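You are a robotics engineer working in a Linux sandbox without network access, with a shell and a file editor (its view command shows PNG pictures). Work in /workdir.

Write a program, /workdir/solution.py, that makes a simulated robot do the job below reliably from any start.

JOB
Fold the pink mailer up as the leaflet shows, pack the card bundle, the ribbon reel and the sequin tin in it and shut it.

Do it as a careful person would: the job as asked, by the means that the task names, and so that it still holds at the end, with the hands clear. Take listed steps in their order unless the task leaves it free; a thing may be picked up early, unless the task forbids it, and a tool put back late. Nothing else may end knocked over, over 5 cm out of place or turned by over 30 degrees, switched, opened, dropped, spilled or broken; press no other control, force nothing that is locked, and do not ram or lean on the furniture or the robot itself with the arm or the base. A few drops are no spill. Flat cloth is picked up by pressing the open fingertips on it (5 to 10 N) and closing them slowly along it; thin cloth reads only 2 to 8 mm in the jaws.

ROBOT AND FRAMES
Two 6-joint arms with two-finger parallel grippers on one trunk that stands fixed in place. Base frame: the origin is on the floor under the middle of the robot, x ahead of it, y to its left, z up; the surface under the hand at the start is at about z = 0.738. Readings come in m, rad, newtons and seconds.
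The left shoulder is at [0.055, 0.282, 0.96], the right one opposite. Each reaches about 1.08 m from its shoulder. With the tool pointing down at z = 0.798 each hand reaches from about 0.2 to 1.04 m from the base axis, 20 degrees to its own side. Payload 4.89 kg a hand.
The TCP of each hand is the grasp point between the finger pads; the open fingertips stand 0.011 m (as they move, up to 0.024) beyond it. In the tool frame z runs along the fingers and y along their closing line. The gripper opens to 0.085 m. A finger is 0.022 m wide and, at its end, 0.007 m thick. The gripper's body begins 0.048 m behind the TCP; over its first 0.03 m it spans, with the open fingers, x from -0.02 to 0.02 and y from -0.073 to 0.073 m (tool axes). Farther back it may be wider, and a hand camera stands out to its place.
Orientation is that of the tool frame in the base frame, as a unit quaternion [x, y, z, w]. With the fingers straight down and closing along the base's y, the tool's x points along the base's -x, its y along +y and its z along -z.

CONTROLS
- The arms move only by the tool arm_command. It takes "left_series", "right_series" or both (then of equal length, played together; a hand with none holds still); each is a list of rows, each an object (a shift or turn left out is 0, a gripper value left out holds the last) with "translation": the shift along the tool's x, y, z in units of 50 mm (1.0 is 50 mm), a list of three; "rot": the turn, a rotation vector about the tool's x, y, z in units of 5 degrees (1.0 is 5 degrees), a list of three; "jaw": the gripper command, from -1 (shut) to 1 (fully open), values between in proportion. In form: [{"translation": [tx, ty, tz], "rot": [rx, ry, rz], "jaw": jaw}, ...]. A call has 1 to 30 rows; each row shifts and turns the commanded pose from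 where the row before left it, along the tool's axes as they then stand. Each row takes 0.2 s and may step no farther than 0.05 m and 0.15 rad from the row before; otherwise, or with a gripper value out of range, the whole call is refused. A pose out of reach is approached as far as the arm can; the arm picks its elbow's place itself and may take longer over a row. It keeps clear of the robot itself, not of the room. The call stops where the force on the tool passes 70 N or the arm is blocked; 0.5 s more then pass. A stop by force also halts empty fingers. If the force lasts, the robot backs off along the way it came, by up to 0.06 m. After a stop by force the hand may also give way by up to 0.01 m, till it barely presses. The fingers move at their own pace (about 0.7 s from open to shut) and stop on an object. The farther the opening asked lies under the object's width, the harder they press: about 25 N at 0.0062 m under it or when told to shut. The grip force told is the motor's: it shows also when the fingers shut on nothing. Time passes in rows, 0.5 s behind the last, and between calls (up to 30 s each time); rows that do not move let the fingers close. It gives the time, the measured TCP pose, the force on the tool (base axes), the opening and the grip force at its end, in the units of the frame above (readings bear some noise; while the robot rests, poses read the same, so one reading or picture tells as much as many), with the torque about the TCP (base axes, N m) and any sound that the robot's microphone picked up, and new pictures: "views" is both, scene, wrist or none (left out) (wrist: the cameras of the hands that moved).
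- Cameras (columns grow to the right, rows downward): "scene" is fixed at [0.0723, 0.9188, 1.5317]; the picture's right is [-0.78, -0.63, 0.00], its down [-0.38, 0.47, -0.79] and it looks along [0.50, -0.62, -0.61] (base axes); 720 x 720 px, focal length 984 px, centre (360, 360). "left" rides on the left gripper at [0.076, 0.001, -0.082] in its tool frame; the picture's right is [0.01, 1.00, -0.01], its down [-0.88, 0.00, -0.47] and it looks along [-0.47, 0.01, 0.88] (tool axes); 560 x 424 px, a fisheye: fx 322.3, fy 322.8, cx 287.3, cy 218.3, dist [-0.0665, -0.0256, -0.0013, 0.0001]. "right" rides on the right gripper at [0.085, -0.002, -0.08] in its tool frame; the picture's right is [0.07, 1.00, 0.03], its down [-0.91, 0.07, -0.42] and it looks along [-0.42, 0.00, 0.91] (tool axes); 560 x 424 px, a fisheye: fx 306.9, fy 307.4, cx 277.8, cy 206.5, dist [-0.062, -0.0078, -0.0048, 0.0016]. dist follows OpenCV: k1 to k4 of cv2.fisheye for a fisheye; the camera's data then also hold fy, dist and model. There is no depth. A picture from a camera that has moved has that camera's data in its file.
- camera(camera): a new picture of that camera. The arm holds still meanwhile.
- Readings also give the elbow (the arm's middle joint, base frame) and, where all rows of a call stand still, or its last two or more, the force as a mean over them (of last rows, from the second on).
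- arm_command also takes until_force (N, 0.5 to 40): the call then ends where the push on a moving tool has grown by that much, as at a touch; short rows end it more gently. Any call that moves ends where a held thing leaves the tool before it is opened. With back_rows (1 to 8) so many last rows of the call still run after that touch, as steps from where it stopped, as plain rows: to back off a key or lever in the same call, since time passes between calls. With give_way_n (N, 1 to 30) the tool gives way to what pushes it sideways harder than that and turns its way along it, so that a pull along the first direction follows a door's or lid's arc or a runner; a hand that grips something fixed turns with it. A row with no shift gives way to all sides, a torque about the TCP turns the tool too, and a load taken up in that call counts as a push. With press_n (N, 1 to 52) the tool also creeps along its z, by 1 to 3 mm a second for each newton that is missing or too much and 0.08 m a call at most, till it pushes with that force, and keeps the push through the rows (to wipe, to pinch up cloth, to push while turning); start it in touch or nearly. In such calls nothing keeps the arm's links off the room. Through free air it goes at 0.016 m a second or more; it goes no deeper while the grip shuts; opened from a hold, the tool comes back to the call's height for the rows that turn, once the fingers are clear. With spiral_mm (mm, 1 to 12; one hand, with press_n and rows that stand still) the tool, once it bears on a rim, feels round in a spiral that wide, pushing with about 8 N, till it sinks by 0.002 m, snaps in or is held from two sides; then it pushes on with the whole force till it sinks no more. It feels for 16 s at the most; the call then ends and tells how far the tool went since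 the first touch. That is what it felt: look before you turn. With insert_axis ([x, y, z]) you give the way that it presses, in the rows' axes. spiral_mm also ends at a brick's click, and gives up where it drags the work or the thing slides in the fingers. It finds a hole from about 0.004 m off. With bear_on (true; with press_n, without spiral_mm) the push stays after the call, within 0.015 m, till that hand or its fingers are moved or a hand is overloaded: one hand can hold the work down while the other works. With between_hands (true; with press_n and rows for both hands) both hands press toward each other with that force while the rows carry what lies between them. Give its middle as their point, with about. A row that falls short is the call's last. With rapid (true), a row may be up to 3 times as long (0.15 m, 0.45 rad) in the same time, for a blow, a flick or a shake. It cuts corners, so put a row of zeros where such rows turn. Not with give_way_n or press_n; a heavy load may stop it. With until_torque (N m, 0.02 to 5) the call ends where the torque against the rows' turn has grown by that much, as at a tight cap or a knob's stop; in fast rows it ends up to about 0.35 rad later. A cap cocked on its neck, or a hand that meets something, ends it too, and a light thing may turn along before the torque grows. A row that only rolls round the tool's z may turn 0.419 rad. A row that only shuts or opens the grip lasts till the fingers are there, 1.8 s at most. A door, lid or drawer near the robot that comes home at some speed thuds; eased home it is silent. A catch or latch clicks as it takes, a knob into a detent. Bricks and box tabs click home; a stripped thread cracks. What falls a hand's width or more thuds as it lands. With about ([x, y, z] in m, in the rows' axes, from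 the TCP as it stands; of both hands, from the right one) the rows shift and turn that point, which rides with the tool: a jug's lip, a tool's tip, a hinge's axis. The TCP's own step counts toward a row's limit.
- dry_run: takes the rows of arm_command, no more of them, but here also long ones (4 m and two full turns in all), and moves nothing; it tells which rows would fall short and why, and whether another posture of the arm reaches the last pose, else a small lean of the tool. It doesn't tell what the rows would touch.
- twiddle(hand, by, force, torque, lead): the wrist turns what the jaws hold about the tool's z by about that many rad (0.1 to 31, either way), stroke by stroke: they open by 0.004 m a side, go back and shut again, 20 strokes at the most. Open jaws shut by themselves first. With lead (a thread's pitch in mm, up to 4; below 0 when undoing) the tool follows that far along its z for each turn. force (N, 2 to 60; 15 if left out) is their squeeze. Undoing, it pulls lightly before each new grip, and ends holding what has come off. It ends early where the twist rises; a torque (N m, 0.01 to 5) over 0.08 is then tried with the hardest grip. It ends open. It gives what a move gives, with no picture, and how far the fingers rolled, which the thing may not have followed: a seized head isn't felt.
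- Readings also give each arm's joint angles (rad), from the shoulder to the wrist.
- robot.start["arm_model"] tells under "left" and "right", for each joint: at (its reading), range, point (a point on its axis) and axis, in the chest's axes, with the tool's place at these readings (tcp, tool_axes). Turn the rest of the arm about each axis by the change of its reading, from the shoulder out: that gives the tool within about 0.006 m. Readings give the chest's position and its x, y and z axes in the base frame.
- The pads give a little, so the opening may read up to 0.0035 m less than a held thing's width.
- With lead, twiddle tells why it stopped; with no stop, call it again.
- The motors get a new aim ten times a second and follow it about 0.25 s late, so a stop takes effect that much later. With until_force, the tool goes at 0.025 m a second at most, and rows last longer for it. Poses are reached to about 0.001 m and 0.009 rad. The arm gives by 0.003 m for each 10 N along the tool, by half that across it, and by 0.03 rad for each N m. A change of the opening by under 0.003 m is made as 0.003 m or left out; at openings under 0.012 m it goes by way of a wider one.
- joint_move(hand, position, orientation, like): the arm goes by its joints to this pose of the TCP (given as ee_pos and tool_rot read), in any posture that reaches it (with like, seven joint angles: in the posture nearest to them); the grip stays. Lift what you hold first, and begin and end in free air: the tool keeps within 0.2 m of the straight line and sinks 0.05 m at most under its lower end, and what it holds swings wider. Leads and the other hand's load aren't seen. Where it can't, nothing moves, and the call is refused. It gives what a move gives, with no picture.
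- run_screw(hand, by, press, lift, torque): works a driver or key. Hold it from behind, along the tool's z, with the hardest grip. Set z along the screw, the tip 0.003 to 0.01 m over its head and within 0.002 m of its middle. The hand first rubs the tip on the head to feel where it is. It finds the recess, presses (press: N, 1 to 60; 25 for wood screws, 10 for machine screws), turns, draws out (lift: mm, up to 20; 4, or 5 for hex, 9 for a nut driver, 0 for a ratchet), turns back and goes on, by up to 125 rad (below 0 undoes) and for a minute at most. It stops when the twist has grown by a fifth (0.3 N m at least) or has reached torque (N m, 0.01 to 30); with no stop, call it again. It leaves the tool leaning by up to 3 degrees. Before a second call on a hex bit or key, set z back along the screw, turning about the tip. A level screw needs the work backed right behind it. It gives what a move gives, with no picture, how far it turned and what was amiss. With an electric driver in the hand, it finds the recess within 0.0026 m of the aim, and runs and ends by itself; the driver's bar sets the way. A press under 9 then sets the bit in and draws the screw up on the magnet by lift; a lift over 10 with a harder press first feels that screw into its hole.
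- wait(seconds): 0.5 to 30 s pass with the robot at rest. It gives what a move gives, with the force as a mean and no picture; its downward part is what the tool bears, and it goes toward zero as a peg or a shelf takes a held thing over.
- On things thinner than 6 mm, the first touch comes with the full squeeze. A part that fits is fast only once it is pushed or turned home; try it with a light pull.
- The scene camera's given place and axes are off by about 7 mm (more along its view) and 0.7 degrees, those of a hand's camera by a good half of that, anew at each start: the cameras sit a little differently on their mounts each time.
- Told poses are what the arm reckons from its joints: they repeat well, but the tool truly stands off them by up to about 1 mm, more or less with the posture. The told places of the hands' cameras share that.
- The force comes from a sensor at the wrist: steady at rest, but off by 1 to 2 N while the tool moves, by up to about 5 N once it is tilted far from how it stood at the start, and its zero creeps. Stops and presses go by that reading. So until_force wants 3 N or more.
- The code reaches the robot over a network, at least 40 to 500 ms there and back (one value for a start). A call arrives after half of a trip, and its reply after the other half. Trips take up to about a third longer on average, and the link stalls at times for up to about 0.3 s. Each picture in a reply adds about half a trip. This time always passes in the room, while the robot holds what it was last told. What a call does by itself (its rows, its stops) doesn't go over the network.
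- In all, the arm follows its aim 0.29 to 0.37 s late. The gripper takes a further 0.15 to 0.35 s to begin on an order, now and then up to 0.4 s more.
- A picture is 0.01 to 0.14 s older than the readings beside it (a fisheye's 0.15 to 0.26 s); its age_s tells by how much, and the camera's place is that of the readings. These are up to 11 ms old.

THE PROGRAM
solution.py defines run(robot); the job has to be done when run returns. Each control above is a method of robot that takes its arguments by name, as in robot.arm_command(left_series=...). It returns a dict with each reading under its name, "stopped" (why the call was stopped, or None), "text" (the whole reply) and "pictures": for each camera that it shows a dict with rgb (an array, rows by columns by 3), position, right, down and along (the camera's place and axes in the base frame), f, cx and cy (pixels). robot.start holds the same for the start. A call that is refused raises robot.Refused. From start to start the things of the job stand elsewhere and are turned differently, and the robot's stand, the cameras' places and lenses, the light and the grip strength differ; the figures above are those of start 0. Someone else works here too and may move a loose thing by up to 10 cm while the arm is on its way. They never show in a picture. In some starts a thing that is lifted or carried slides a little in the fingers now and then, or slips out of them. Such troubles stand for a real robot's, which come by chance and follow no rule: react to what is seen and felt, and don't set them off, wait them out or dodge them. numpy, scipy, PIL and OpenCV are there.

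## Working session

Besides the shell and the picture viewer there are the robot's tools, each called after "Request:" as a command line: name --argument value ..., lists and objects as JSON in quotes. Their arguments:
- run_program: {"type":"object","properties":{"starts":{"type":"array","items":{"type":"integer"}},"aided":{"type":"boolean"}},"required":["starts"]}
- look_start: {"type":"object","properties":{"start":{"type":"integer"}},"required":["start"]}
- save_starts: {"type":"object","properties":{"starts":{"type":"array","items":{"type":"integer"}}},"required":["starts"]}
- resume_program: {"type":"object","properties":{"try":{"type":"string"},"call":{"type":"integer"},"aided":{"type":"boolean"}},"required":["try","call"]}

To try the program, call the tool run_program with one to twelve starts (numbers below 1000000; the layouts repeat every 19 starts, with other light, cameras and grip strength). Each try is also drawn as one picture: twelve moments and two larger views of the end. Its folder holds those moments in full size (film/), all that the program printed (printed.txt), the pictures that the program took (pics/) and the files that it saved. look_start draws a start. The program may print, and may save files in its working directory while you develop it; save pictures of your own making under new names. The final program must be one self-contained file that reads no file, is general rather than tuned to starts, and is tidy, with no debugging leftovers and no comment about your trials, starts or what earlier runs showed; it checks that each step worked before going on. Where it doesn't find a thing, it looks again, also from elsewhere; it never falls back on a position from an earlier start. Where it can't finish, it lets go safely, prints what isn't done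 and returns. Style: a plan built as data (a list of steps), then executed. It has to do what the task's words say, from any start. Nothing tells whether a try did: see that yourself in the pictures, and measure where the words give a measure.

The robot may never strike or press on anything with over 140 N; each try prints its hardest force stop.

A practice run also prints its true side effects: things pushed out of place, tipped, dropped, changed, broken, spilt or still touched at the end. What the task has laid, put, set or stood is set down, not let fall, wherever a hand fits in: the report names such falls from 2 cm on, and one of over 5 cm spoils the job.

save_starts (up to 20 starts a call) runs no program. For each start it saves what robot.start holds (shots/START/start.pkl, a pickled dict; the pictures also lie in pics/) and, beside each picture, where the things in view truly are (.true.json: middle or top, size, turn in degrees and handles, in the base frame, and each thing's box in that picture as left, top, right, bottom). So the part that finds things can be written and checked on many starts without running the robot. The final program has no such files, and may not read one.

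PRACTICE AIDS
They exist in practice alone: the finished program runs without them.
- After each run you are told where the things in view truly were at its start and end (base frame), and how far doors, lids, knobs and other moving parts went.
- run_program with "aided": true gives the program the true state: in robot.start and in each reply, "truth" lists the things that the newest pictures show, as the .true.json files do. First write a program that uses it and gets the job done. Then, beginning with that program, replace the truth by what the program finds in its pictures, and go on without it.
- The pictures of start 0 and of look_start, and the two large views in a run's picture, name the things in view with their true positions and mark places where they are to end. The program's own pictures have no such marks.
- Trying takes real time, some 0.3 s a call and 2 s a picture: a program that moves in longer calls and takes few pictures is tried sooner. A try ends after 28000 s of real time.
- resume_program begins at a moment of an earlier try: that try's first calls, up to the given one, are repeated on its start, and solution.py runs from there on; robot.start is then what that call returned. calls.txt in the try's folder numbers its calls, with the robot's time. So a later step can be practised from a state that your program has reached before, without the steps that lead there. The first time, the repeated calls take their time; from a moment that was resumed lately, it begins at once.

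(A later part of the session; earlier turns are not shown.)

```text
truly, parts that move: pink mailer left back ear turns from 90 (shut) to 0 (open) degrees: 0 at the start, -0.8 to 157.5 on the way, 89.5 at the end; pink mailer back wall turns from 90 (shut) to 0 (open) degrees: -0 at the start, -0 to 134.8 on the way, 91.2 at the end; pink mailer left lid wing turns from 90 (shut) to 0 (open) degrees: 0 at the start, -0.6 to 165 on the way, 97.3 at the end; pink mailer left outer wall turns from 90 (shut) to 0 (open) degrees: -0 at the start, -0 to 93.8 on the way, 89.6 at the end; pink mailer lid turns from 90 (shut) to 0 (open) degrees: -0 at the start, -7 to 91.2 on the way, 91.2 at the end; pink mailer left wall top turns from 90 (shut) to 0 (open) degrees: 0 at the start, 0 to 99.4 on the way, 92.9 at the end; pink mailer left inner wall turns from 90 (shut) to 0 (open) degrees: 0 at the start, 0 to 108.7 on the way, 86.4 at the end; pink mailer left front ear turns from 90 (shut) to 0 (open) degrees: -0 at the start, -0 to 151.6 on the way, 89.5 at the end
The mailer is folded, packed and shut.

start 240: the program ran to its end; ended at 709 s after 224 calls; force stops 0; side effects: none; picture: runs/086_start240/film.png
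truly, at the start (base frame, m): pink mailer middle [0.573, 0.204, 0.737], turned -77.0 degrees; card bundle middle [0.732, -0.002, 0.75], turned 84.0 degrees; pink mailer inside top [0.577, 0.205, 0.739], turned -77.0 degrees; ribbon reel middle [0.771, -0.108, 0.75], turned 51.0 degrees; sequin tin middle [0.8, -0.171, 0.751], turned 123.0 degrees; pink mailer left back ear middle [0.634, 0.35, 0.737], turned to 0.0 degrees (shut 90.0, open 0.0); pink mailer left lid wing middle [0.727, 0.361, 0.737], turned to 0.0 degrees (shut 90.0, open 0.0); pink mailer back wall middle [0.664, 0.225, 0.737], turned to -0.0 degrees (shut 90.0, open 0.0); pink mailer left outer wall middle [0.542, 0.339, 0.737], turned to -0.0 degrees (shut 90.0, open 0.0); pink mailer lid middle [0.754, 0.246, 0.737], turned to -0.0 degrees (shut 90.0, open 0.0); pink mailer left wall top middle [0.533, 0.375, 0.737], turned to 0.0 degrees (shut 90.0, open 0.0); pink mailer left inner wall middle [0.525, 0.411, 0.737], turned to 0.0 degrees (shut 90.0, open 0.0); pink mailer tuck flap middle [0.84, 0.265, 0.737], turned to -0.0 degrees (shut 90.0, open 0.0); pink mailer left front ear middle [0.454, 0.308, 0.737], turned to -0.0 degrees (shut 90.0, open 0.0); pink mailer right inner wall middle [0.621, -0.003, 0.737], turned to 0.0 degrees (shut 90.0, open 0.0); succulent middle [0.697, -0.345, 0.788], turned -59.0 degrees
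truly, at the end (base frame, m): pink mailer right wall top middle [0.591, 0.104, 0.805], turned to 92.0 degrees (shut 90.0, open 0.0); pink mailer left wall top middle [0.569, 0.307, 0.805], turned to 93.6 degrees (shut 90.0, open 0.0); pink mailer right lid wing middle [0.591, 0.115, 0.778], turned to 94.8 degrees (shut 90.0, open 0.0); pink mailer right outer wall middle [0.591, 0.101, 0.771], turned to 89.6 degrees (shut 90.0, open 0.0); pink mailer right inner wall middle [0.591, 0.108, 0.771], turned to 87.4 degrees (shut 90.0, open 0.0); pink mailer left lid wing middle [0.571, 0.297, 0.778], turned to 95.4 degrees (shut 90.0, open 0.0); pink mailer left outer wall middle [0.568, 0.31, 0.771], turned to 89.6 degrees (shut 90.0, open 0.0); pink mailer left inner wall middle [0.569, 0.303, 0.771], turned to 85.7 degrees (shut 90.0, open 0.0); pink mailer lid middle [0.58, 0.206, 0.803], turned to 91.2 degrees (shut 90.0, open 0.0); pink mailer front wall middle [0.52, 0.199, 0.771], turned to 89.3 degrees (shut 90.0, open 0.0); pink mailer back wall middle [0.639, 0.212, 0.771], turned to 91.1 degrees (shut 90.0, open 0.0); gift board middle [0.761, -0.078, 0.739], turned 14.0 degrees
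truly, parts that move: pink mailer left back ear turns from 90 (shut) to 0 (open) degrees: 0 at the start, -2.2 to 156.2 on the way, 89.5 at the end; pink mailer left lid wing turns from 90 (shut) to 0 (open) degrees: 0 at the start, -0.5 to 162.2 on the way, 95.4 at the end; pink mailer back wall turns from 90 (shut) to 0 (open) degrees: -0 at the start, -0 to 136 on the way, 91.1 at the end; pink mailer left outer wall turns from 90 (shut) to 0 (open) degrees: -0 at the start, -0 to 93.8 on the way, 89.6 at the end; pink mailer lid turns from 90 (shut) to 0 (open) degrees: -0 at the start, -6.8 to 91.2 on the way, 91.2 at the end; pink mailer left wall top turns from 90 (shut) to 0 (open) degrees: 0 at the start, 0 to 99.5 on the way, 93.6 at the end; pink mailer left inner wall turns from 90 (shut) to 0 (open) degrees: 0 at the start, 0 to 103.8 on the way, 85.7 at the end; pink mailer tuck flap turns from 90 (shut) to 0 (open) degrees: -0 at the start, -0.3 to 112.8 on the way, 88.5 at the end
The mailer is folded, packed and shut.

start 241: the program ran to its end; ended at 797 s after 241 calls; force stops 0; side effects: none; picture: runs/086_start241/film.png
truly, at the start (base frame, m): pink mailer middle [0.544, 0.122, 0.736], turned -63.0 degrees; card bundle middle [0.428, -0.094, 0.748], turned -57.0 degrees; pink mailer inside top [0.547, 0.124, 0.737], turned -63.0 degrees; ribbon reel middle [0.464, -0.178, 0.748], turned -126.0 degrees; sequin tin middle [0.476, -0.238, 0.748], turned -109.0 degrees; pink mailer back wall middle [0.629, 0.166, 0.736], turned to -0.0 degrees (shut 90.0, open 0.0); pink mailer front wall middle [0.459, 0.078, 0.736], turned to 0.0 degrees (shut 90.0, open 0.0); pink mailer left outer wall middle [0.481, 0.242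, 0.736], turned to -0.0 degrees (shut 90.0, open 0.0); pink mailer left back ear middle [0.571, 0.274, 0.736], turned to 0.0 degrees (shut 90.0, open 0.0); pink mailer left front ear middle [0.404, 0.187, 0.736], turned to -0.0 degrees (shut 90.0, open 0.0); pink mailer left wall top middle [0.463, 0.277, 0.736], turned to 0.0 degrees (shut 90.0, open 0.0); pink mailer right outer wall middle [0.606, 0.002, 0.736], turned to -0.0 degrees (shut 90.0, open 0.0); pink mailer right back ear middle [0.683, 0.057, 0.736], turned to 0.0 degrees (shut 90.0, open 0.0); pink mailer right front ear middle [0.516, -0.03, 0.736], turned to -0.0 degrees (shut 90.0, open 0.0); pink mailer lid middle [0.712, 0.209, 0.736], turned to -0.0 degrees (shut 90.0, open 0.0); pink mailer left inner wall middle [0.445, 0.312, 0.736], turned to 0.0 degrees (shut 90.0, open 0.0)
truly, at the end (base frame, m): pink mailer right wall top middle [0.604, 0.067, 0.808], turned to 92.9 degrees (shut 90.0, open 0.0); pink mailer left wall top middle [0.561, 0.253, 0.808], turned to 93.6 degrees (shut 90.0, open 0.0); pink mailer right lid wing middle [0.603, 0.078, 0.779], turned to 96.2 degrees (shut 90.0, open 0.0); pink mailer right outer wall middle [0.605, 0.064, 0.772], turned to 89.6 degrees (shut 90.0, open 0.0); pink mailer right inner wall middle [0.603, 0.071, 0.772], turned to 86.5 degrees (shut 90.0, open 0.0); pink mailer left lid wing middle [0.564, 0.243, 0.779], turned to 96.8 degrees (shut 90.0, open 0.0); pink mailer left outer wall middle [0.56, 0.257, 0.772], turned to 89.6 degrees (shut 90.0, open 0.0); pink mailer left inner wall middle [0.562, 0.25, 0.772], turned to 85.8 degrees (shut 90.0, open 0.0); pink mailer lid middle [0.583, 0.16, 0.806], turned to 91.2 degrees (shut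 90.0, open 0.0); pink mailer front wall middle [0.524, 0.147, 0.771], turned to 89.3 degrees (shut 90.0, open 0.0); pink mailer back wall middle [0.64, 0.173, 0.772], turned to 91.0 degrees (shut 90.0, open 0.0); gift board middle [0.457, -0.158, 0.737], turned 27.0 degrees
truly, parts that move: pink mailer back wall turns from 90 (shut) to 0 (open) degrees: -0 at the start, -0 to 135.5 on the way, 91 at the end; pink mailer front wall turns from 90 (shut) to 0 (open) degrees: 0 at the start, 0 to 116.7 on the way, 89.3 at the end; pink mailer left outer wall turns from 90 (shut) to 0 (open) degrees: -0 at the start, -0 to 93.3 on the way, 89.6 at the end; pink mailer left back ear turns from 90 (shut) to 0 (open) degrees: 0 at the start, -1.4 to 154 on the way, 89.5 at the end; pink mailer left front ear turns from 90 (shut) to 0 (open) degrees: -0 at the start, -0 to 149.1 on the way, 89.5 at the end; pink mailer left wall top turns from 90 (shut) to 0 (open) degrees: 0 at the start, 0 to 99.5 on the way, 93.6 at the end; pink mailer right outer wall turns from 90 (shut) to 0 (open) degrees: -0 at the start, -0 to 93.5 on the way, 89.6 at the end; pink mailer right back ear turns from 90 (shut) to 0 (open) degrees: 0 at the start, -1.6 to 157.4 on the way, 89.5 at the end
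The mailer is folded, packed and shut.

start 242: the program ran to its end; ended at 911 s after 256 calls; force stops 0; side effects: none; picture: runs/086_start242/film.png
truly, at the start (base frame, m): pink mailer middle [0.395, 0.271, 0.75], turned -69.0 degrees; card bundle middle [0.564, -0.06, 0.763], turned -156.0 degrees; pink mailer inside top [0.399, 0.273, 0.751], turned -69.0 degrees; ribbon reel middle [0.655, -0.066, 0.763], turned 161.0 degrees; sequin tin middle [0.733, -0.036, 0.763], turned 161.0 degrees; pink mailer lid middle [0.574, 0.34, 0.75], turned to -0.0 degrees (shut 90.0, open 0.0); pink mailer tuck flap middle [0.659, 0.373, 0.75], turned to -0.0 degrees (shut 90.0, open 0.0); pink mailer back wall middle [0.486, 0.306, 0.75], turned to -0.0 degrees (shut 90.0, open 0.0); pink mailer right lid wing middle [0.613, 0.239, 0.75], turned to 0.0 degrees (shut 90.0, open 0.0); pink mailer left lid wing middle [0.535, 0.441, 0.75], turned to 0.0 degrees (shut 90.0, open 0.0); gift board middle [0.64, -0.045, 0.751], turned 107.0 degrees; pink mailer right back ear middle [0.527, 0.195, 0.75], turned to 0.0 degrees (shut 90.0, open 0.0); pink mailer left back ear middle [0.442, 0.416, 0.75], turned to 0.0 degrees (shut 90.0, open 0.0); pink mailer right inner wall middle [0.468, 0.083, 0.75], turned to 0.0 degrees (shut 90.0, open 0.0); succulent middle [0.6, -0.299, 0.8], turned -47.0 degrees; pink mailer right outer wall middle [0.441, 0.152, 0.75], turned to 0.0 degrees (shut 90.0, open 0.0)
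truly, at the end (base frame, m): pink mailer right wall top middle [0.621, 0.246, 0.817], turned to 92.0 degrees (shut 90.0, open 0.0); pink mailer left wall top middle [0.579, 0.423, 0.817], turned to 94.2 degrees (shut 90.0, open 0.0); pink mailer right lid wing middle [0.62, 0.257, 0.79], turned to 96.4 degrees (shut 90.0, open 0.0); pink mailer right outer wall middle [0.622, 0.243, 0.784], turned to 89.6 degrees (shut 90.0, open 0.0); pink mailer right inner wall middle [0.62, 0.25, 0.784], turned to 87.4 degrees (shut 90.0, open 0.0); pink mailer left lid wing middle [0.582, 0.413, 0.79], turned to 96.6 degrees (shut 90.0, open 0.0); pink mailer left outer wall middle [0.578, 0.426, 0.784], turned to 89.6 degrees (shut 90.0, open 0.0); pink mailer left inner wall middle [0.58, 0.419, 0.784], turned to 85.2 degrees (shut 90.0, open 0.0); pink mailer lid middle [0.6, 0.335, 0.815], turned to 91.2 degrees (shut 90.0, open 0.0); pink mailer front wall middle [0.538, 0.32, 0.783], turned to 89.4 degrees (shut 90.0, open 0.0); pink mailer back wall middle [0.66, 0.349, 0.784], turned to 90.9 degrees (shut 90.0, open 0.0); gift board middle [0.64, -0.045, 0.751], turned 107.0 degrees; purple t-shirt middle [0.601, 0.782, 0.78], its own corners (two of the hem, then the upper outer ends) [[0.677, 0.806, 0.75], [0.609, 0.78, 0.75], [0.529, 0.865, 0.749], [0.674, 0.721, 0.749]], the middle of its top edge [0.515, 0.783, 0.753], 20% lying open; leaflet middle [0.907, 0.34, 0.881], turned -82.0 degrees
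truly, parts that move: pink mailer lid turns from 90 (shut) to 0 (open) degrees: -0 at the start, -6.5 to 91.2 on the way, 91.2 at the end; pink mailer tuck flap turns from 90 (shut) to 0 (open) degrees: -0 at the start, -0.3 to 112.5 on the way, 88.4 at the end; pink mailer back wall turns from 90 (shut) to 0 (open) degrees: -0 at the start, -0 to 134.3 on the way, 90.9 at the end; pink mailer right lid wing turns from 90 (shut) to 0 (open) degrees: 0 at the start, 0 to 163.6 on the way, 96.4 at the end; pink mailer left lid wing turns from 90 (shut) to 0 (open) degrees: 0 at the start, -0.9 to 164.1 on the way, 96.6 at the end; pink mailer right back ear turns from 90 (shut) to 0 (open) degrees: 0 at the start, -0.3 to 156.3 on the way, 89.6 at the end; pink mailer left back ear turns from 90 (shut) to 0 (open) degrees: 0 at the start, -0.3 to 156.4 on the way, 89.6 at the end; pink mailer right inner wall turns from 90 (shut) to 0 (open) degrees: 0 at the start, 0 to 102.8 on the way, 87.4 at the end
Could not pack the ribbon reel: the ribbon reel is not in the jaws
The mailer is folded, packed and shut.

start 243: the program ran to its end; ended at 751 s after 227 calls; force stops 0; side effects: none; picture: runs/086_start243/film.png
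truly, at the start (base frame, m): pink mailer middle [0.504, 0.094, 0.739], turned -90.0 degrees; card bundle middle [0.706, -0.159, 0.752], turned -104.0 degrees; pink mailer inside top [0.509, 0.094, 0.74], turned -90.0 degrees; ribbon reel middle [0.586, -0.271, 0.752], turned -3.0 degrees; sequin tin middle [0.614, -0.202, 0.752], turned 159.0 degrees; mug middle [0.589, -0.513, 0.785], turned 166.0 degrees; spray bottle middle [0.855, -0.37, 0.872], turned 133.0 degrees; pink mailer left back ear middle [0.6, 0.219, 0.739], turned to 0.0 degrees (shut 90.0, open 0.0); gift board middle [0.644, -0.21, 0.74], turned -43.0 degrees; pink mailer left outer wall middle [0.505, 0.23, 0.739], turned to 0.0 degrees (shut 90.0, open 0.0); pink mailer left wall top middle [0.506, 0.268, 0.739], turned to 0.0 degrees (shut 90.0, open 0.0); pink mailer back wall middle [0.601, 0.093, 0.739], turned to -0.0 degrees (shut 90.0, open 0.0); pink mailer left lid wing middle [0.697, 0.209, 0.739], turned to 0.0 degrees (shut 90.0, open 0.0); pink mailer left inner wall middle [0.506, 0.306, 0.739], turned to 0.0 degrees (shut 90.0, open 0.0); pink mailer lid middle [0.696, 0.093, 0.739], turned to 0.0 degrees (shut 90.0, open 0.0); pink mailer left front ear middle [0.41, 0.221, 0.739], turned to -0.0 degrees (shut 90.0, open 0.0)
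truly, at the end (base frame, m): pink mailer right wall top middle [0.509, -0.002, 0.808], turned to 91.9 degrees (shut 90.0, open 0.0); pink mailer left wall top middle [0.51, 0.194, 0.808], turned to 93.6 degrees (shut 90.0, open 0.0); pink mailer right lid wing middle [0.51, 0.009, 0.78], turned to 96.4 degrees (shut 90.0, open 0.0); pink mailer right outer wall middle [0.509, -0.006, 0.774], turned to 89.6 degrees (shut 90.0, open 0.0); pink mailer right inner wall middle [0.509, 0.002, 0.774], turned to 87.5 degrees (shut 90.0, open 0.0); pink mailer left lid wing middle [0.511, 0.183, 0.78], turned to 96.4 degrees (shut 90.0, open 0.0); pink mailer left outer wall middle [0.51, 0.198, 0.774], turned to 89.6 degrees (shut 90.0, open 0.0); pink mailer left inner wall middle [0.51, 0.19, 0.773], turned to 85.8 degrees (shut 90.0, open 0.0); pink mailer lid middle [0.51, 0.096, 0.806], turned to 91.2 degrees (shut 90.0, open 0.0); pink mailer front wall middle [0.447, 0.096, 0.773], turned to 89.3 degrees (shut 90.0, open 0.0); pink mailer tuck flap middle [0.45, 0.096, 0.772], turned to 88.5 degrees (shut 90.0, open 0.0); pink mailer back wall middle [0.571, 0.096, 0.773], turned to 91.0 degrees (shut 90.0, open 0.0); gift board middle [0.644, -0.209, 0.74], turned -43.0 degrees
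truly, parts that move: pink mailer left back ear turns from 90 (shut) to 0 (open) degrees: 0 at the start, -0.6 to 152.5 on the way, 89.6 at the end; pink mailer left outer wall turns from 90 (shut) to 0 (open) degrees: 0 at the start, 0 to 93.9 on the way, 89.6 at the end; pink mailer left wall top turns from 90 (shut) to 0 (open) degrees: 0 at the start, -0.1 to 99.5 on the way, 93.6 at the end; pink mailer back wall turns from 90 (shut) to 0 (open) degrees: -0 at the start, -0 to 134.6 on the way, 91 at the end; pink mailer left lid wing turns from 90 (shut) to 0 (open) degrees: 0 at the start, -0.8 to 163.4 on the way, 96.4 at the end; pink mailer left inner wall turns from 90 (shut) to 0 (open) degrees: 0 at the start, 0 to 108.9 on the way, 85.8 at the end; pink mailer lid turns from 90 (shut) to 0 (open) degrees: 0 at the start, -5.9 to 91.2 on the way, 91.2 at the end; pink mailer left front ear turns from 90 (shut) to 0 (open) degrees: -0 at the start, -0 to 150.9 on the way, 89.5 at the end
The mailer is folded, packed and shut.

start 244: the program ran to its end; ended at 853 s after 235 calls; force stops 0; side effects: none; picture: runs/086_start244/film.png
truly, at the start (base frame, m): pink mailer middle [0.507, 0.2, 0.746], turned -71.0 degrees; card bundle middle [0.655, -0.055, 0.759], turned 82.0 degrees; pink mailer inside top [0.511, 0.201, 0.747], turned -71.0 degrees; ribbon reel middle [0.72, -0.134, 0.76], turned 19.0 degrees; sequin tin middle [0.779, -0.162, 0.759], turned -41.0 degrees; pink mailer left lid wing middle [0.647, 0.363, 0.746], turned to 0.0 degrees (shut 90.0, open 0.0); pink mailer tuck flap middle [0.765, 0.287, 0.746], turned to -0.0 degrees (shut 90.0, open 0.0); pink mailer lid middle [0.682, 0.259, 0.746],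 turned to -0.0 degrees (shut 90.0, open 0.0); leaflet middle [0.944, 0.413, 0.877], turned -78.0 degrees; pink mailer left back ear middle [0.556, 0.341, 0.746], turned to 0.0 degrees (shut 90.0, open 0.0); pink mailer back wall middle [0.596, 0.23, 0.746], turned to -0.0 degrees (shut 90.0, open 0.0); gift board middle [0.705, -0.113, 0.748], turned 41.0 degrees; pink mailer right lid wing middle [0.718, 0.156, 0.746], turned to 0.0 degrees (shut 90.0, open 0.0); succulent middle [0.868, -0.352, 0.793], turned 155.0 degrees; pink mailer left outer wall middle [0.465, 0.322, 0.746], turned to -0.0 degrees (shut 90.0, open 0.0); pink mailer right back ear middle [0.632, 0.117, 0.746], turned to 0.0 degrees (shut 90.0, open 0.0)
truly, at the end (base frame, m): pink mailer right wall top middle [0.645, 0.218, 0.815], turned to 91.6 degrees (shut 90.0, open 0.0); pink mailer left wall top middle [0.603, 0.398, 0.814], turned to 93.6 degrees (shut 90.0, open 0.0); pink mailer right lid wing middle [0.644, 0.229, 0.787], turned to 95.6 degrees (shut 90.0, open 0.0); pink mailer right outer wall middle [0.646, 0.215, 0.781], turned to 89.6 degrees (shut 90.0, open 0.0); pink mailer right inner wall middle [0.644, 0.222, 0.781], turned to 87.8 degrees (shut 90.0, open 0.0); pink mailer left lid wing middle [0.607, 0.387, 0.787], turned to 97.8 degrees (shut 90.0, open 0.0); pink mailer left outer wall middle [0.602, 0.401, 0.781], turned to 89.6 degrees (shut 90.0, open 0.0); pink mailer left inner wall middle [0.604, 0.394, 0.78], turned to 85.8 degrees (shut 90.0, open 0.0); pink mailer lid middle [0.624, 0.308, 0.812], turned to 91.3 degrees (shut 90.0, open 0.0); pink mailer front wall middle [0.566, 0.295, 0.78], turned to 89.3 degrees (shut 90.0, open 0.0); pink mailer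 back wall middle [0.681, 0.321, 0.78], turned to 91.0 degrees (shut 90.0, open 0.0); gift board middle [0.705, -0.113, 0.748], turned 41.0 degrees; purple t-shirt middle [0.683, 0.763, 0.776], its own corners (two of the hem, then the upper outer ends) [[0.76, 0.778, 0.746], [0.69, 0.76, 0.746], [0.62, 0.853, 0.746], [0.747, 0.694, 0.746]], the middle of its top edge [0.597, 0.773, 0.749], 20% lying open; leaflet middle [0.944, 0.413, 0.877], turned -78.0 degrees
truly, parts that move: pink mailer left lid wing turns from 90 (shut) to 0 (open) degrees: 0 at the start, -0.7 to 165.6 on the way, 97.8 at the end; pink mailer tuck flap turns from 90 (shut) to 0 (open) degrees: -0 at the start, -0 to 114.2 on the way, 88.3 at the end; pink mailer lid turns from 90 (shut) to 0 (open) degrees: -0 at the start, -7.4 to 91.3 on the way, 91.3 at the end; pink mailer left back ear turns from 90 (shut) to 0 (open) degrees: 0 at the start, -0.7 to 155.5 on the way, 89.5 at the end; pink mailer back wall turns from 90 (shut) to 0 (open) degrees: -0 at the start, -0 to 134.7 on the way, 91 at the end; pink mailer right lid wing turns from 90 (shut) to 0 (open) degrees: 0 at the start, -0.4 to 161.9 on the way, 95.6 at the end; pink mailer left outer wall turns from 90 (shut) to 0 (open) degrees: -0 at the start, -0 to 93.4 on the way, 89.6 at the end; pink mailer right back ear turns from 90 (shut) to 0 (open) degrees: 0 at the start, -0.7 to 158.4 on the way, 89.5 at the end
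The mailer is folded, packed and shut.

start 245: the program ran to its end; ended at 837 s after 242 calls; force stops 0; side effects: none; picture: runs/086_start245/film.png
truly, at the start (base frame, m): pink mailer middle [0.65, 0.255, 0.746], turned -105.0 degrees; card bundle middle [0.633, -0.109, 0.758], turned -4.0 degrees; pink mailer inside top [0.655, 0.254, 0.747], turned -105.0 degrees; ribbon reel middle [0.704, -0.177, 0.758], turned -29.0 degrees; sequin tin middle [0.728, -0.243, 0.759], turned -137.0 degrees; pink mailer front wall middle [0.555, 0.281, 0.746], turned to 0.0 degrees (shut 90.0, open 0.0); pink mailer back wall middle [0.746, 0.229, 0.746], turned to -0.0 degrees (shut 90.0, open 0.0); pink mailer right outer wall middle [0.614, 0.119, 0.746], turned to 0.0 degrees (shut 90.0, open 0.0); pink mailer right front ear middle [0.522, 0.154, 0.746], turned to -0.0 degrees (shut 90.0, open 0.0); pink mailer left outer wall middle [0.687, 0.391, 0.746], turned to 0.0 degrees (shut 90.0, open 0.0); pink mailer left front ear middle [0.59, 0.407, 0.746], turned to -0.0 degrees (shut 90.0, open 0.0); pink mailer right wall top middle [0.604, 0.082, 0.746], turned to 0.0 degrees (shut 90.0, open 0.0); pink mailer right back ear middle [0.711, 0.103, 0.746], turned to 0.0 degrees (shut 90.0, open 0.0); pink mailer left back ear middle [0.779, 0.356, 0.746], turned to 0.0 degrees (shut 90.0, open 0.0); pink mailer left wall top middle [0.697, 0.428, 0.746], turned to 0.0 degrees (shut 90.0, open 0.0); pink mailer right inner wall middle [0.594, 0.045, 0.746], turned to 0.0 degrees (shut 90.0, open 0.0)
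truly, at the end (base frame, m): pink mailer right wall top middle [0.677, 0.177, 0.816], turned to 92.6 degrees (shut 90.0, open 0.0); pink mailer left wall top middle [0.636, 0.378, 0.816], turned to 93.6 degrees (shut 90.0, open 0.0); pink mailer right lid wing middle [0.676, 0.188, 0.787], turned to 96.2 degrees (shut 90.0, open 0.0); pink mailer right outer wall middle [0.678, 0.173, 0.781], turned to 89.6 degrees (shut 90.0, open 0.0); pink mailer right inner wall middle [0.676, 0.18, 0.781], turned to 86.8 degrees (shut 90.0, open 0.0); pink mailer left lid wing middle [0.639, 0.367, 0.787], turned to 95.0 degrees (shut 90.0, open 0.0); pink mailer left outer wall middle [0.635, 0.381, 0.781], turned to 89.6 degrees (shut 90.0, open 0.0); pink mailer left inner wall middle [0.637, 0.374, 0.781], turned to 85.8 degrees (shut 90.0, open 0.0); pink mailer lid middle [0.657, 0.277, 0.814], turned to 91.1 degrees (shut 90.0, open 0.0); pink mailer front wall middle [0.593, 0.264, 0.781], turned to 89.3 degrees (shut 90.0, open 0.0); pink mailer tuck flap middle [0.596, 0.265, 0.78], turned to 88.6 degrees (shut 90.0, open 0.0); pink mailer back wall middle [0.719, 0.29, 0.781], turned to 91.0 degrees (shut 90.0, open 0.0); gift board middle [0.686, -0.174, 0.747], turned 39.0 degrees; purple t-shirt middle [0.762, 0.765, 0.776], its own corners (two of the hem, then the upper outer ends) [[0.837, 0.79, 0.746], [0.77, 0.763, 0.746], [0.69, 0.848, 0.745], [0.834, 0.705, 0.745]], the middle of its top edge [0.675, 0.766, 0.749], 20% lying open
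truly, parts that move: pink mailer front wall turns from 90 (shut) to 0 (open) degrees: 0 at the start, 0 to 132 on the way, 89.3 at the end; pink mailer back wall turns from 90 (shut) to 0 (open) degrees: -0 at the start, -0 to 135.9 on the way, 91 at the end; pink mailer right outer wall turns from 90 (shut) to 0 (open) degrees: 0 at the start, 0 to 93.6 on the way, 89.6 at the end; pink mailer right front ear turns from 90 (shut) to 0 (open) degrees: -0 at the start, -0 to 157.2 on the way, 89.6 at the end; pink mailer left outer wall turns from 90 (shut) to 0 (open) degrees: 0 at the start, 0 to 93.8 on the way, 89.6 at the end; pink mailer left front ear turns from 90 (shut) to 0 (open) degrees: -0 at the start, -0 to 151.9 on the way, 89.6 at the end; pink mailer right wall top turns from 90 (shut) to 0 (open) degrees: 0 at the start, 0 to 99.4 on the way, 92.6 at the end; pink mailer right back ear turns from 90 (shut) to 0 (open) degrees: 0 at the start, -2 to 159.6 on the way, 89.6 at the end
Could not pack the ribbon reel: stopped in row 19 (right hand): the held thing left the tool; the commanded pose is now the measured one
The mailer is folded, packed and shut.
```

```bash
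cd /workdir && md5sum solution.py && ls runs | tail -20 && cat runs/086_start237/printed.txt && cat runs/086_start237/calls.txt | tail -50
```

```text
5c564be52f8597c87d01c8aa32610b44  solution.py
085_start225
085_start226
085_start227
085_start228
085_start229
085_start230
085_start231
085_start232
086_start233
086_start234
086_start235
086_start236
086_start237
086_start238
086_start240
086_start241
086_start242
086_start243
086_start244
086_start245
Could not fold the left ears in: the mailer does not look as it should
Could not fold the left ears in: the mailer does not look as it should
Could not fold the left ears in: the mailer does not look as it should
Could not fold the left ears in: the mailer does not look as it should
Not done: fold the left ears in; fold the right ears in; raise the left side wall; raise the right side wall; roll the right side wall over; roll the left side wall over; slide the mailer to where its lid is in reach; pack the card bundle; pack the ribbon reel; pack the sequin tin; fold the lid's left wing; fold the lid's right wing; fold the tuck flap; shut the lid.
35 152.1 s arm_command
36 157.2 s arm_command
37 159.4 s arm_command
38 161.6 s arm_command
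39 168.3 s arm_command
40 169.9 s arm_command
41 174.2 s arm_command
42 177.3 s arm_command
43 180.8 s arm_command
44 185.7 s arm_command
45 187.3 s arm_command
46 189.3 s arm_command
47 193.9 s arm_command
48 196.4 s arm_command
49 198.4 s arm_command
50 201.3 s arm_command
51 206.5 s arm_command
52 208.4 s arm_command
53 215.0 s wait
54 216.8 s arm_command
55 221.8 s arm_command
56 226.2 s arm_command
57 231.2 s arm_command
58 233.4 s arm_command
59 236.2 s arm_command
60 238.7 s arm_command
61 241.3 s arm_command
62 243.4 s arm_command
63 247.9 s arm_command
64 251.5 s wait
65 253.9 s arm_command
66 255.0 s arm_command
67 257.5 s arm_command
68 261.6 s arm_command
69 265.2 s wait
70 267.3 s arm_command
71 268.5 s arm_command
72 269.6 s arm_command
73 273.2 s arm_command
74 280.6 s arm_command
75 287.0 s arm_command
76 293.4 s arm_command
77 299.9 s arm_command
78 306.2 s arm_command
79 312.8 s arm_command
80 319.3 s arm_command
81 325.5 s arm_command
82 331.9 s arm_command
83 338.2 s arm_command
84 344.6 s arm_command
```

```bash
cd /workdir && ls runs/086_start237 runs/086_start237/pics runs/086_start237/film; wc -l src/*.py; cat dev/k
```

```text
runs/086_start237:
calls.txt
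film
film.png
pics
printed.txt
solution.py

runs/086_start237/film:
00_0s.png
01_29s.png
02_60s.png
03_76s.png
04_105s.png
05_152s.png
06_194s.png
07_239s.png
08_273s.png
09_300s.png
10_326s.png
11_345s.png

runs/086_start237/pics:
000_left.json
000_left.png
000_right.json
000_right.png
000_scene.json
000_scene.png
001_left.json
001_left.png
001_right.json
001_right.png
003_left.json
003_left.png
003_right.json
003_right.png
004_left.json
004_left.png
004_right.json
004_right.png
005_left.json
005_left.png
005_right.json
005_right.png
006_left.json
006_left.png
006_right.json
006_right.png
008_left.json
008_left.png
008_right.json
008_right.png
009_left.json
009_left.png
009_right.json
009_right.png
011_left.json
011_left.png
011_right.json
011_right.png
011_scene.json
011_scene.png
012_left.json
012_left.png
012_right.json
012_right.png
012_scene.json
012_scene.png
013_left.json
013_left.png
013_right.json
013_right.png
013_scene.json
013_scene.png
020_left.json
020_left.png
020_right.json
020_right.png
020_scene.json
020_scene.png
021_left.json
021_left.png
021_right.json
021_right.png
021_scene.json
021_scene.png
022_left.json
022_left.png
022_scene.json
022_scene.png
027_right.json
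027_right.png
027_scene.json
027_scene.png
045_left.json
045_left.png
045_right.json
045_right.png
045_scene.json
045_scene.png
046_left.json
046_left.png
046_right.json
046_right.png
046_scene.json
046_scene.png
053_left.json
053_left.png
053_right.json
053_right.png
053_scene.json
053_scene.png
054_left.json
054_left.png
054_right.json
054_right.png
054_scene.json
054_scene.png
055_left.json
055_left.png
055_scene.json
055_scene.png
059_right.json
059_right.png
059_scene.json
059_scene.png
068_left.json
068_left.png
068_right.json
068_right.png
068_scene.json
068_scene.png
069_left.json
069_left.png
069_right.json
069_right.png
069_scene.json
069_scene.png
088_left.json
088_left.png
088_right.json
088_right.png
088_scene.json
088_scene.png
089_left.json
089_left.png
089_right.json
089_right.png
089_scene.json
089_scene.png
090_left.json
090_left.png
090_right.json
090_right.png
090_scene.json
090_scene.png
091_left.json
091_left.png
091_right.json
091_right.png
091_scene.json
091_scene.png
092_left.json
092_left.png
092_right.json
092_right.png
092_scene.json
092_scene.png
093_left.json
093_left.png
093_right.json
093_right.png
093_scene.json
093_scene.png
094_left.json
094_left.png
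094_right.json
094_right.png
094_scene.json
094_scene.png
095_left.json
095_left.png
095_right.json
095_right.png
095_scene.json
095_scene.png
096_left.json
096_left.png
096_right.json
096_right.png
096_scene.json
096_scene.png
097_left.json
097_left.png
097_right.json
097_right.png
097_scene.json
097_scene.png
098_left.json
098_left.png
098_right.json
098_right.png
098_scene.json
098_scene.png
099_left.json
099_left.png
099_right.json
099_right.png
099_scene.json
099_scene.png
100_left.json
100_left.png
100_right.json
100_right.png
100_scene.json
100_scene.png
  306 src/a_core.py
  178 src/b_mailer.py
  288 src/c_vision.py
   94 src/c_visiongifts.py
   21 src/c_visiontall.py
  179 src/d_moves.py
  309 src/e_fold.py
  156 src/f_pack.py
   93 src/g_lid.py
  110 src/g_place.py
   75 src/h_plan.py
 1809 total
#!/usr/bin/env python3
"""k runglob: the open, packed box and the shut one, for each try"""
import sys; sys.path.insert(0,'/workdir/dev')
from lib import *
ims=[]
for d in sorted(glob.glob('/workdir/runs/'+sys.argv[1]),key=lambda d:int(d.split('start')[1])):
    both=[f for f in sorted(glob.glob(d+'/pics/*_right.png')) if os.path.exists(f.replace('right','left'))]
    for f in (both[-2],both[-1]):
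        im=cam.load(f)['rgb'][60:280,150:370]; im=cv2.resize(im,None,fx=1.1,fy=1.1,interpolation=cv2.INTER_CUBIC)
        cv2.putText(im,d.split('start')[1],(4,20),0,.7,(255,255,0),2); ims.append(im)
save(ims,6)
```

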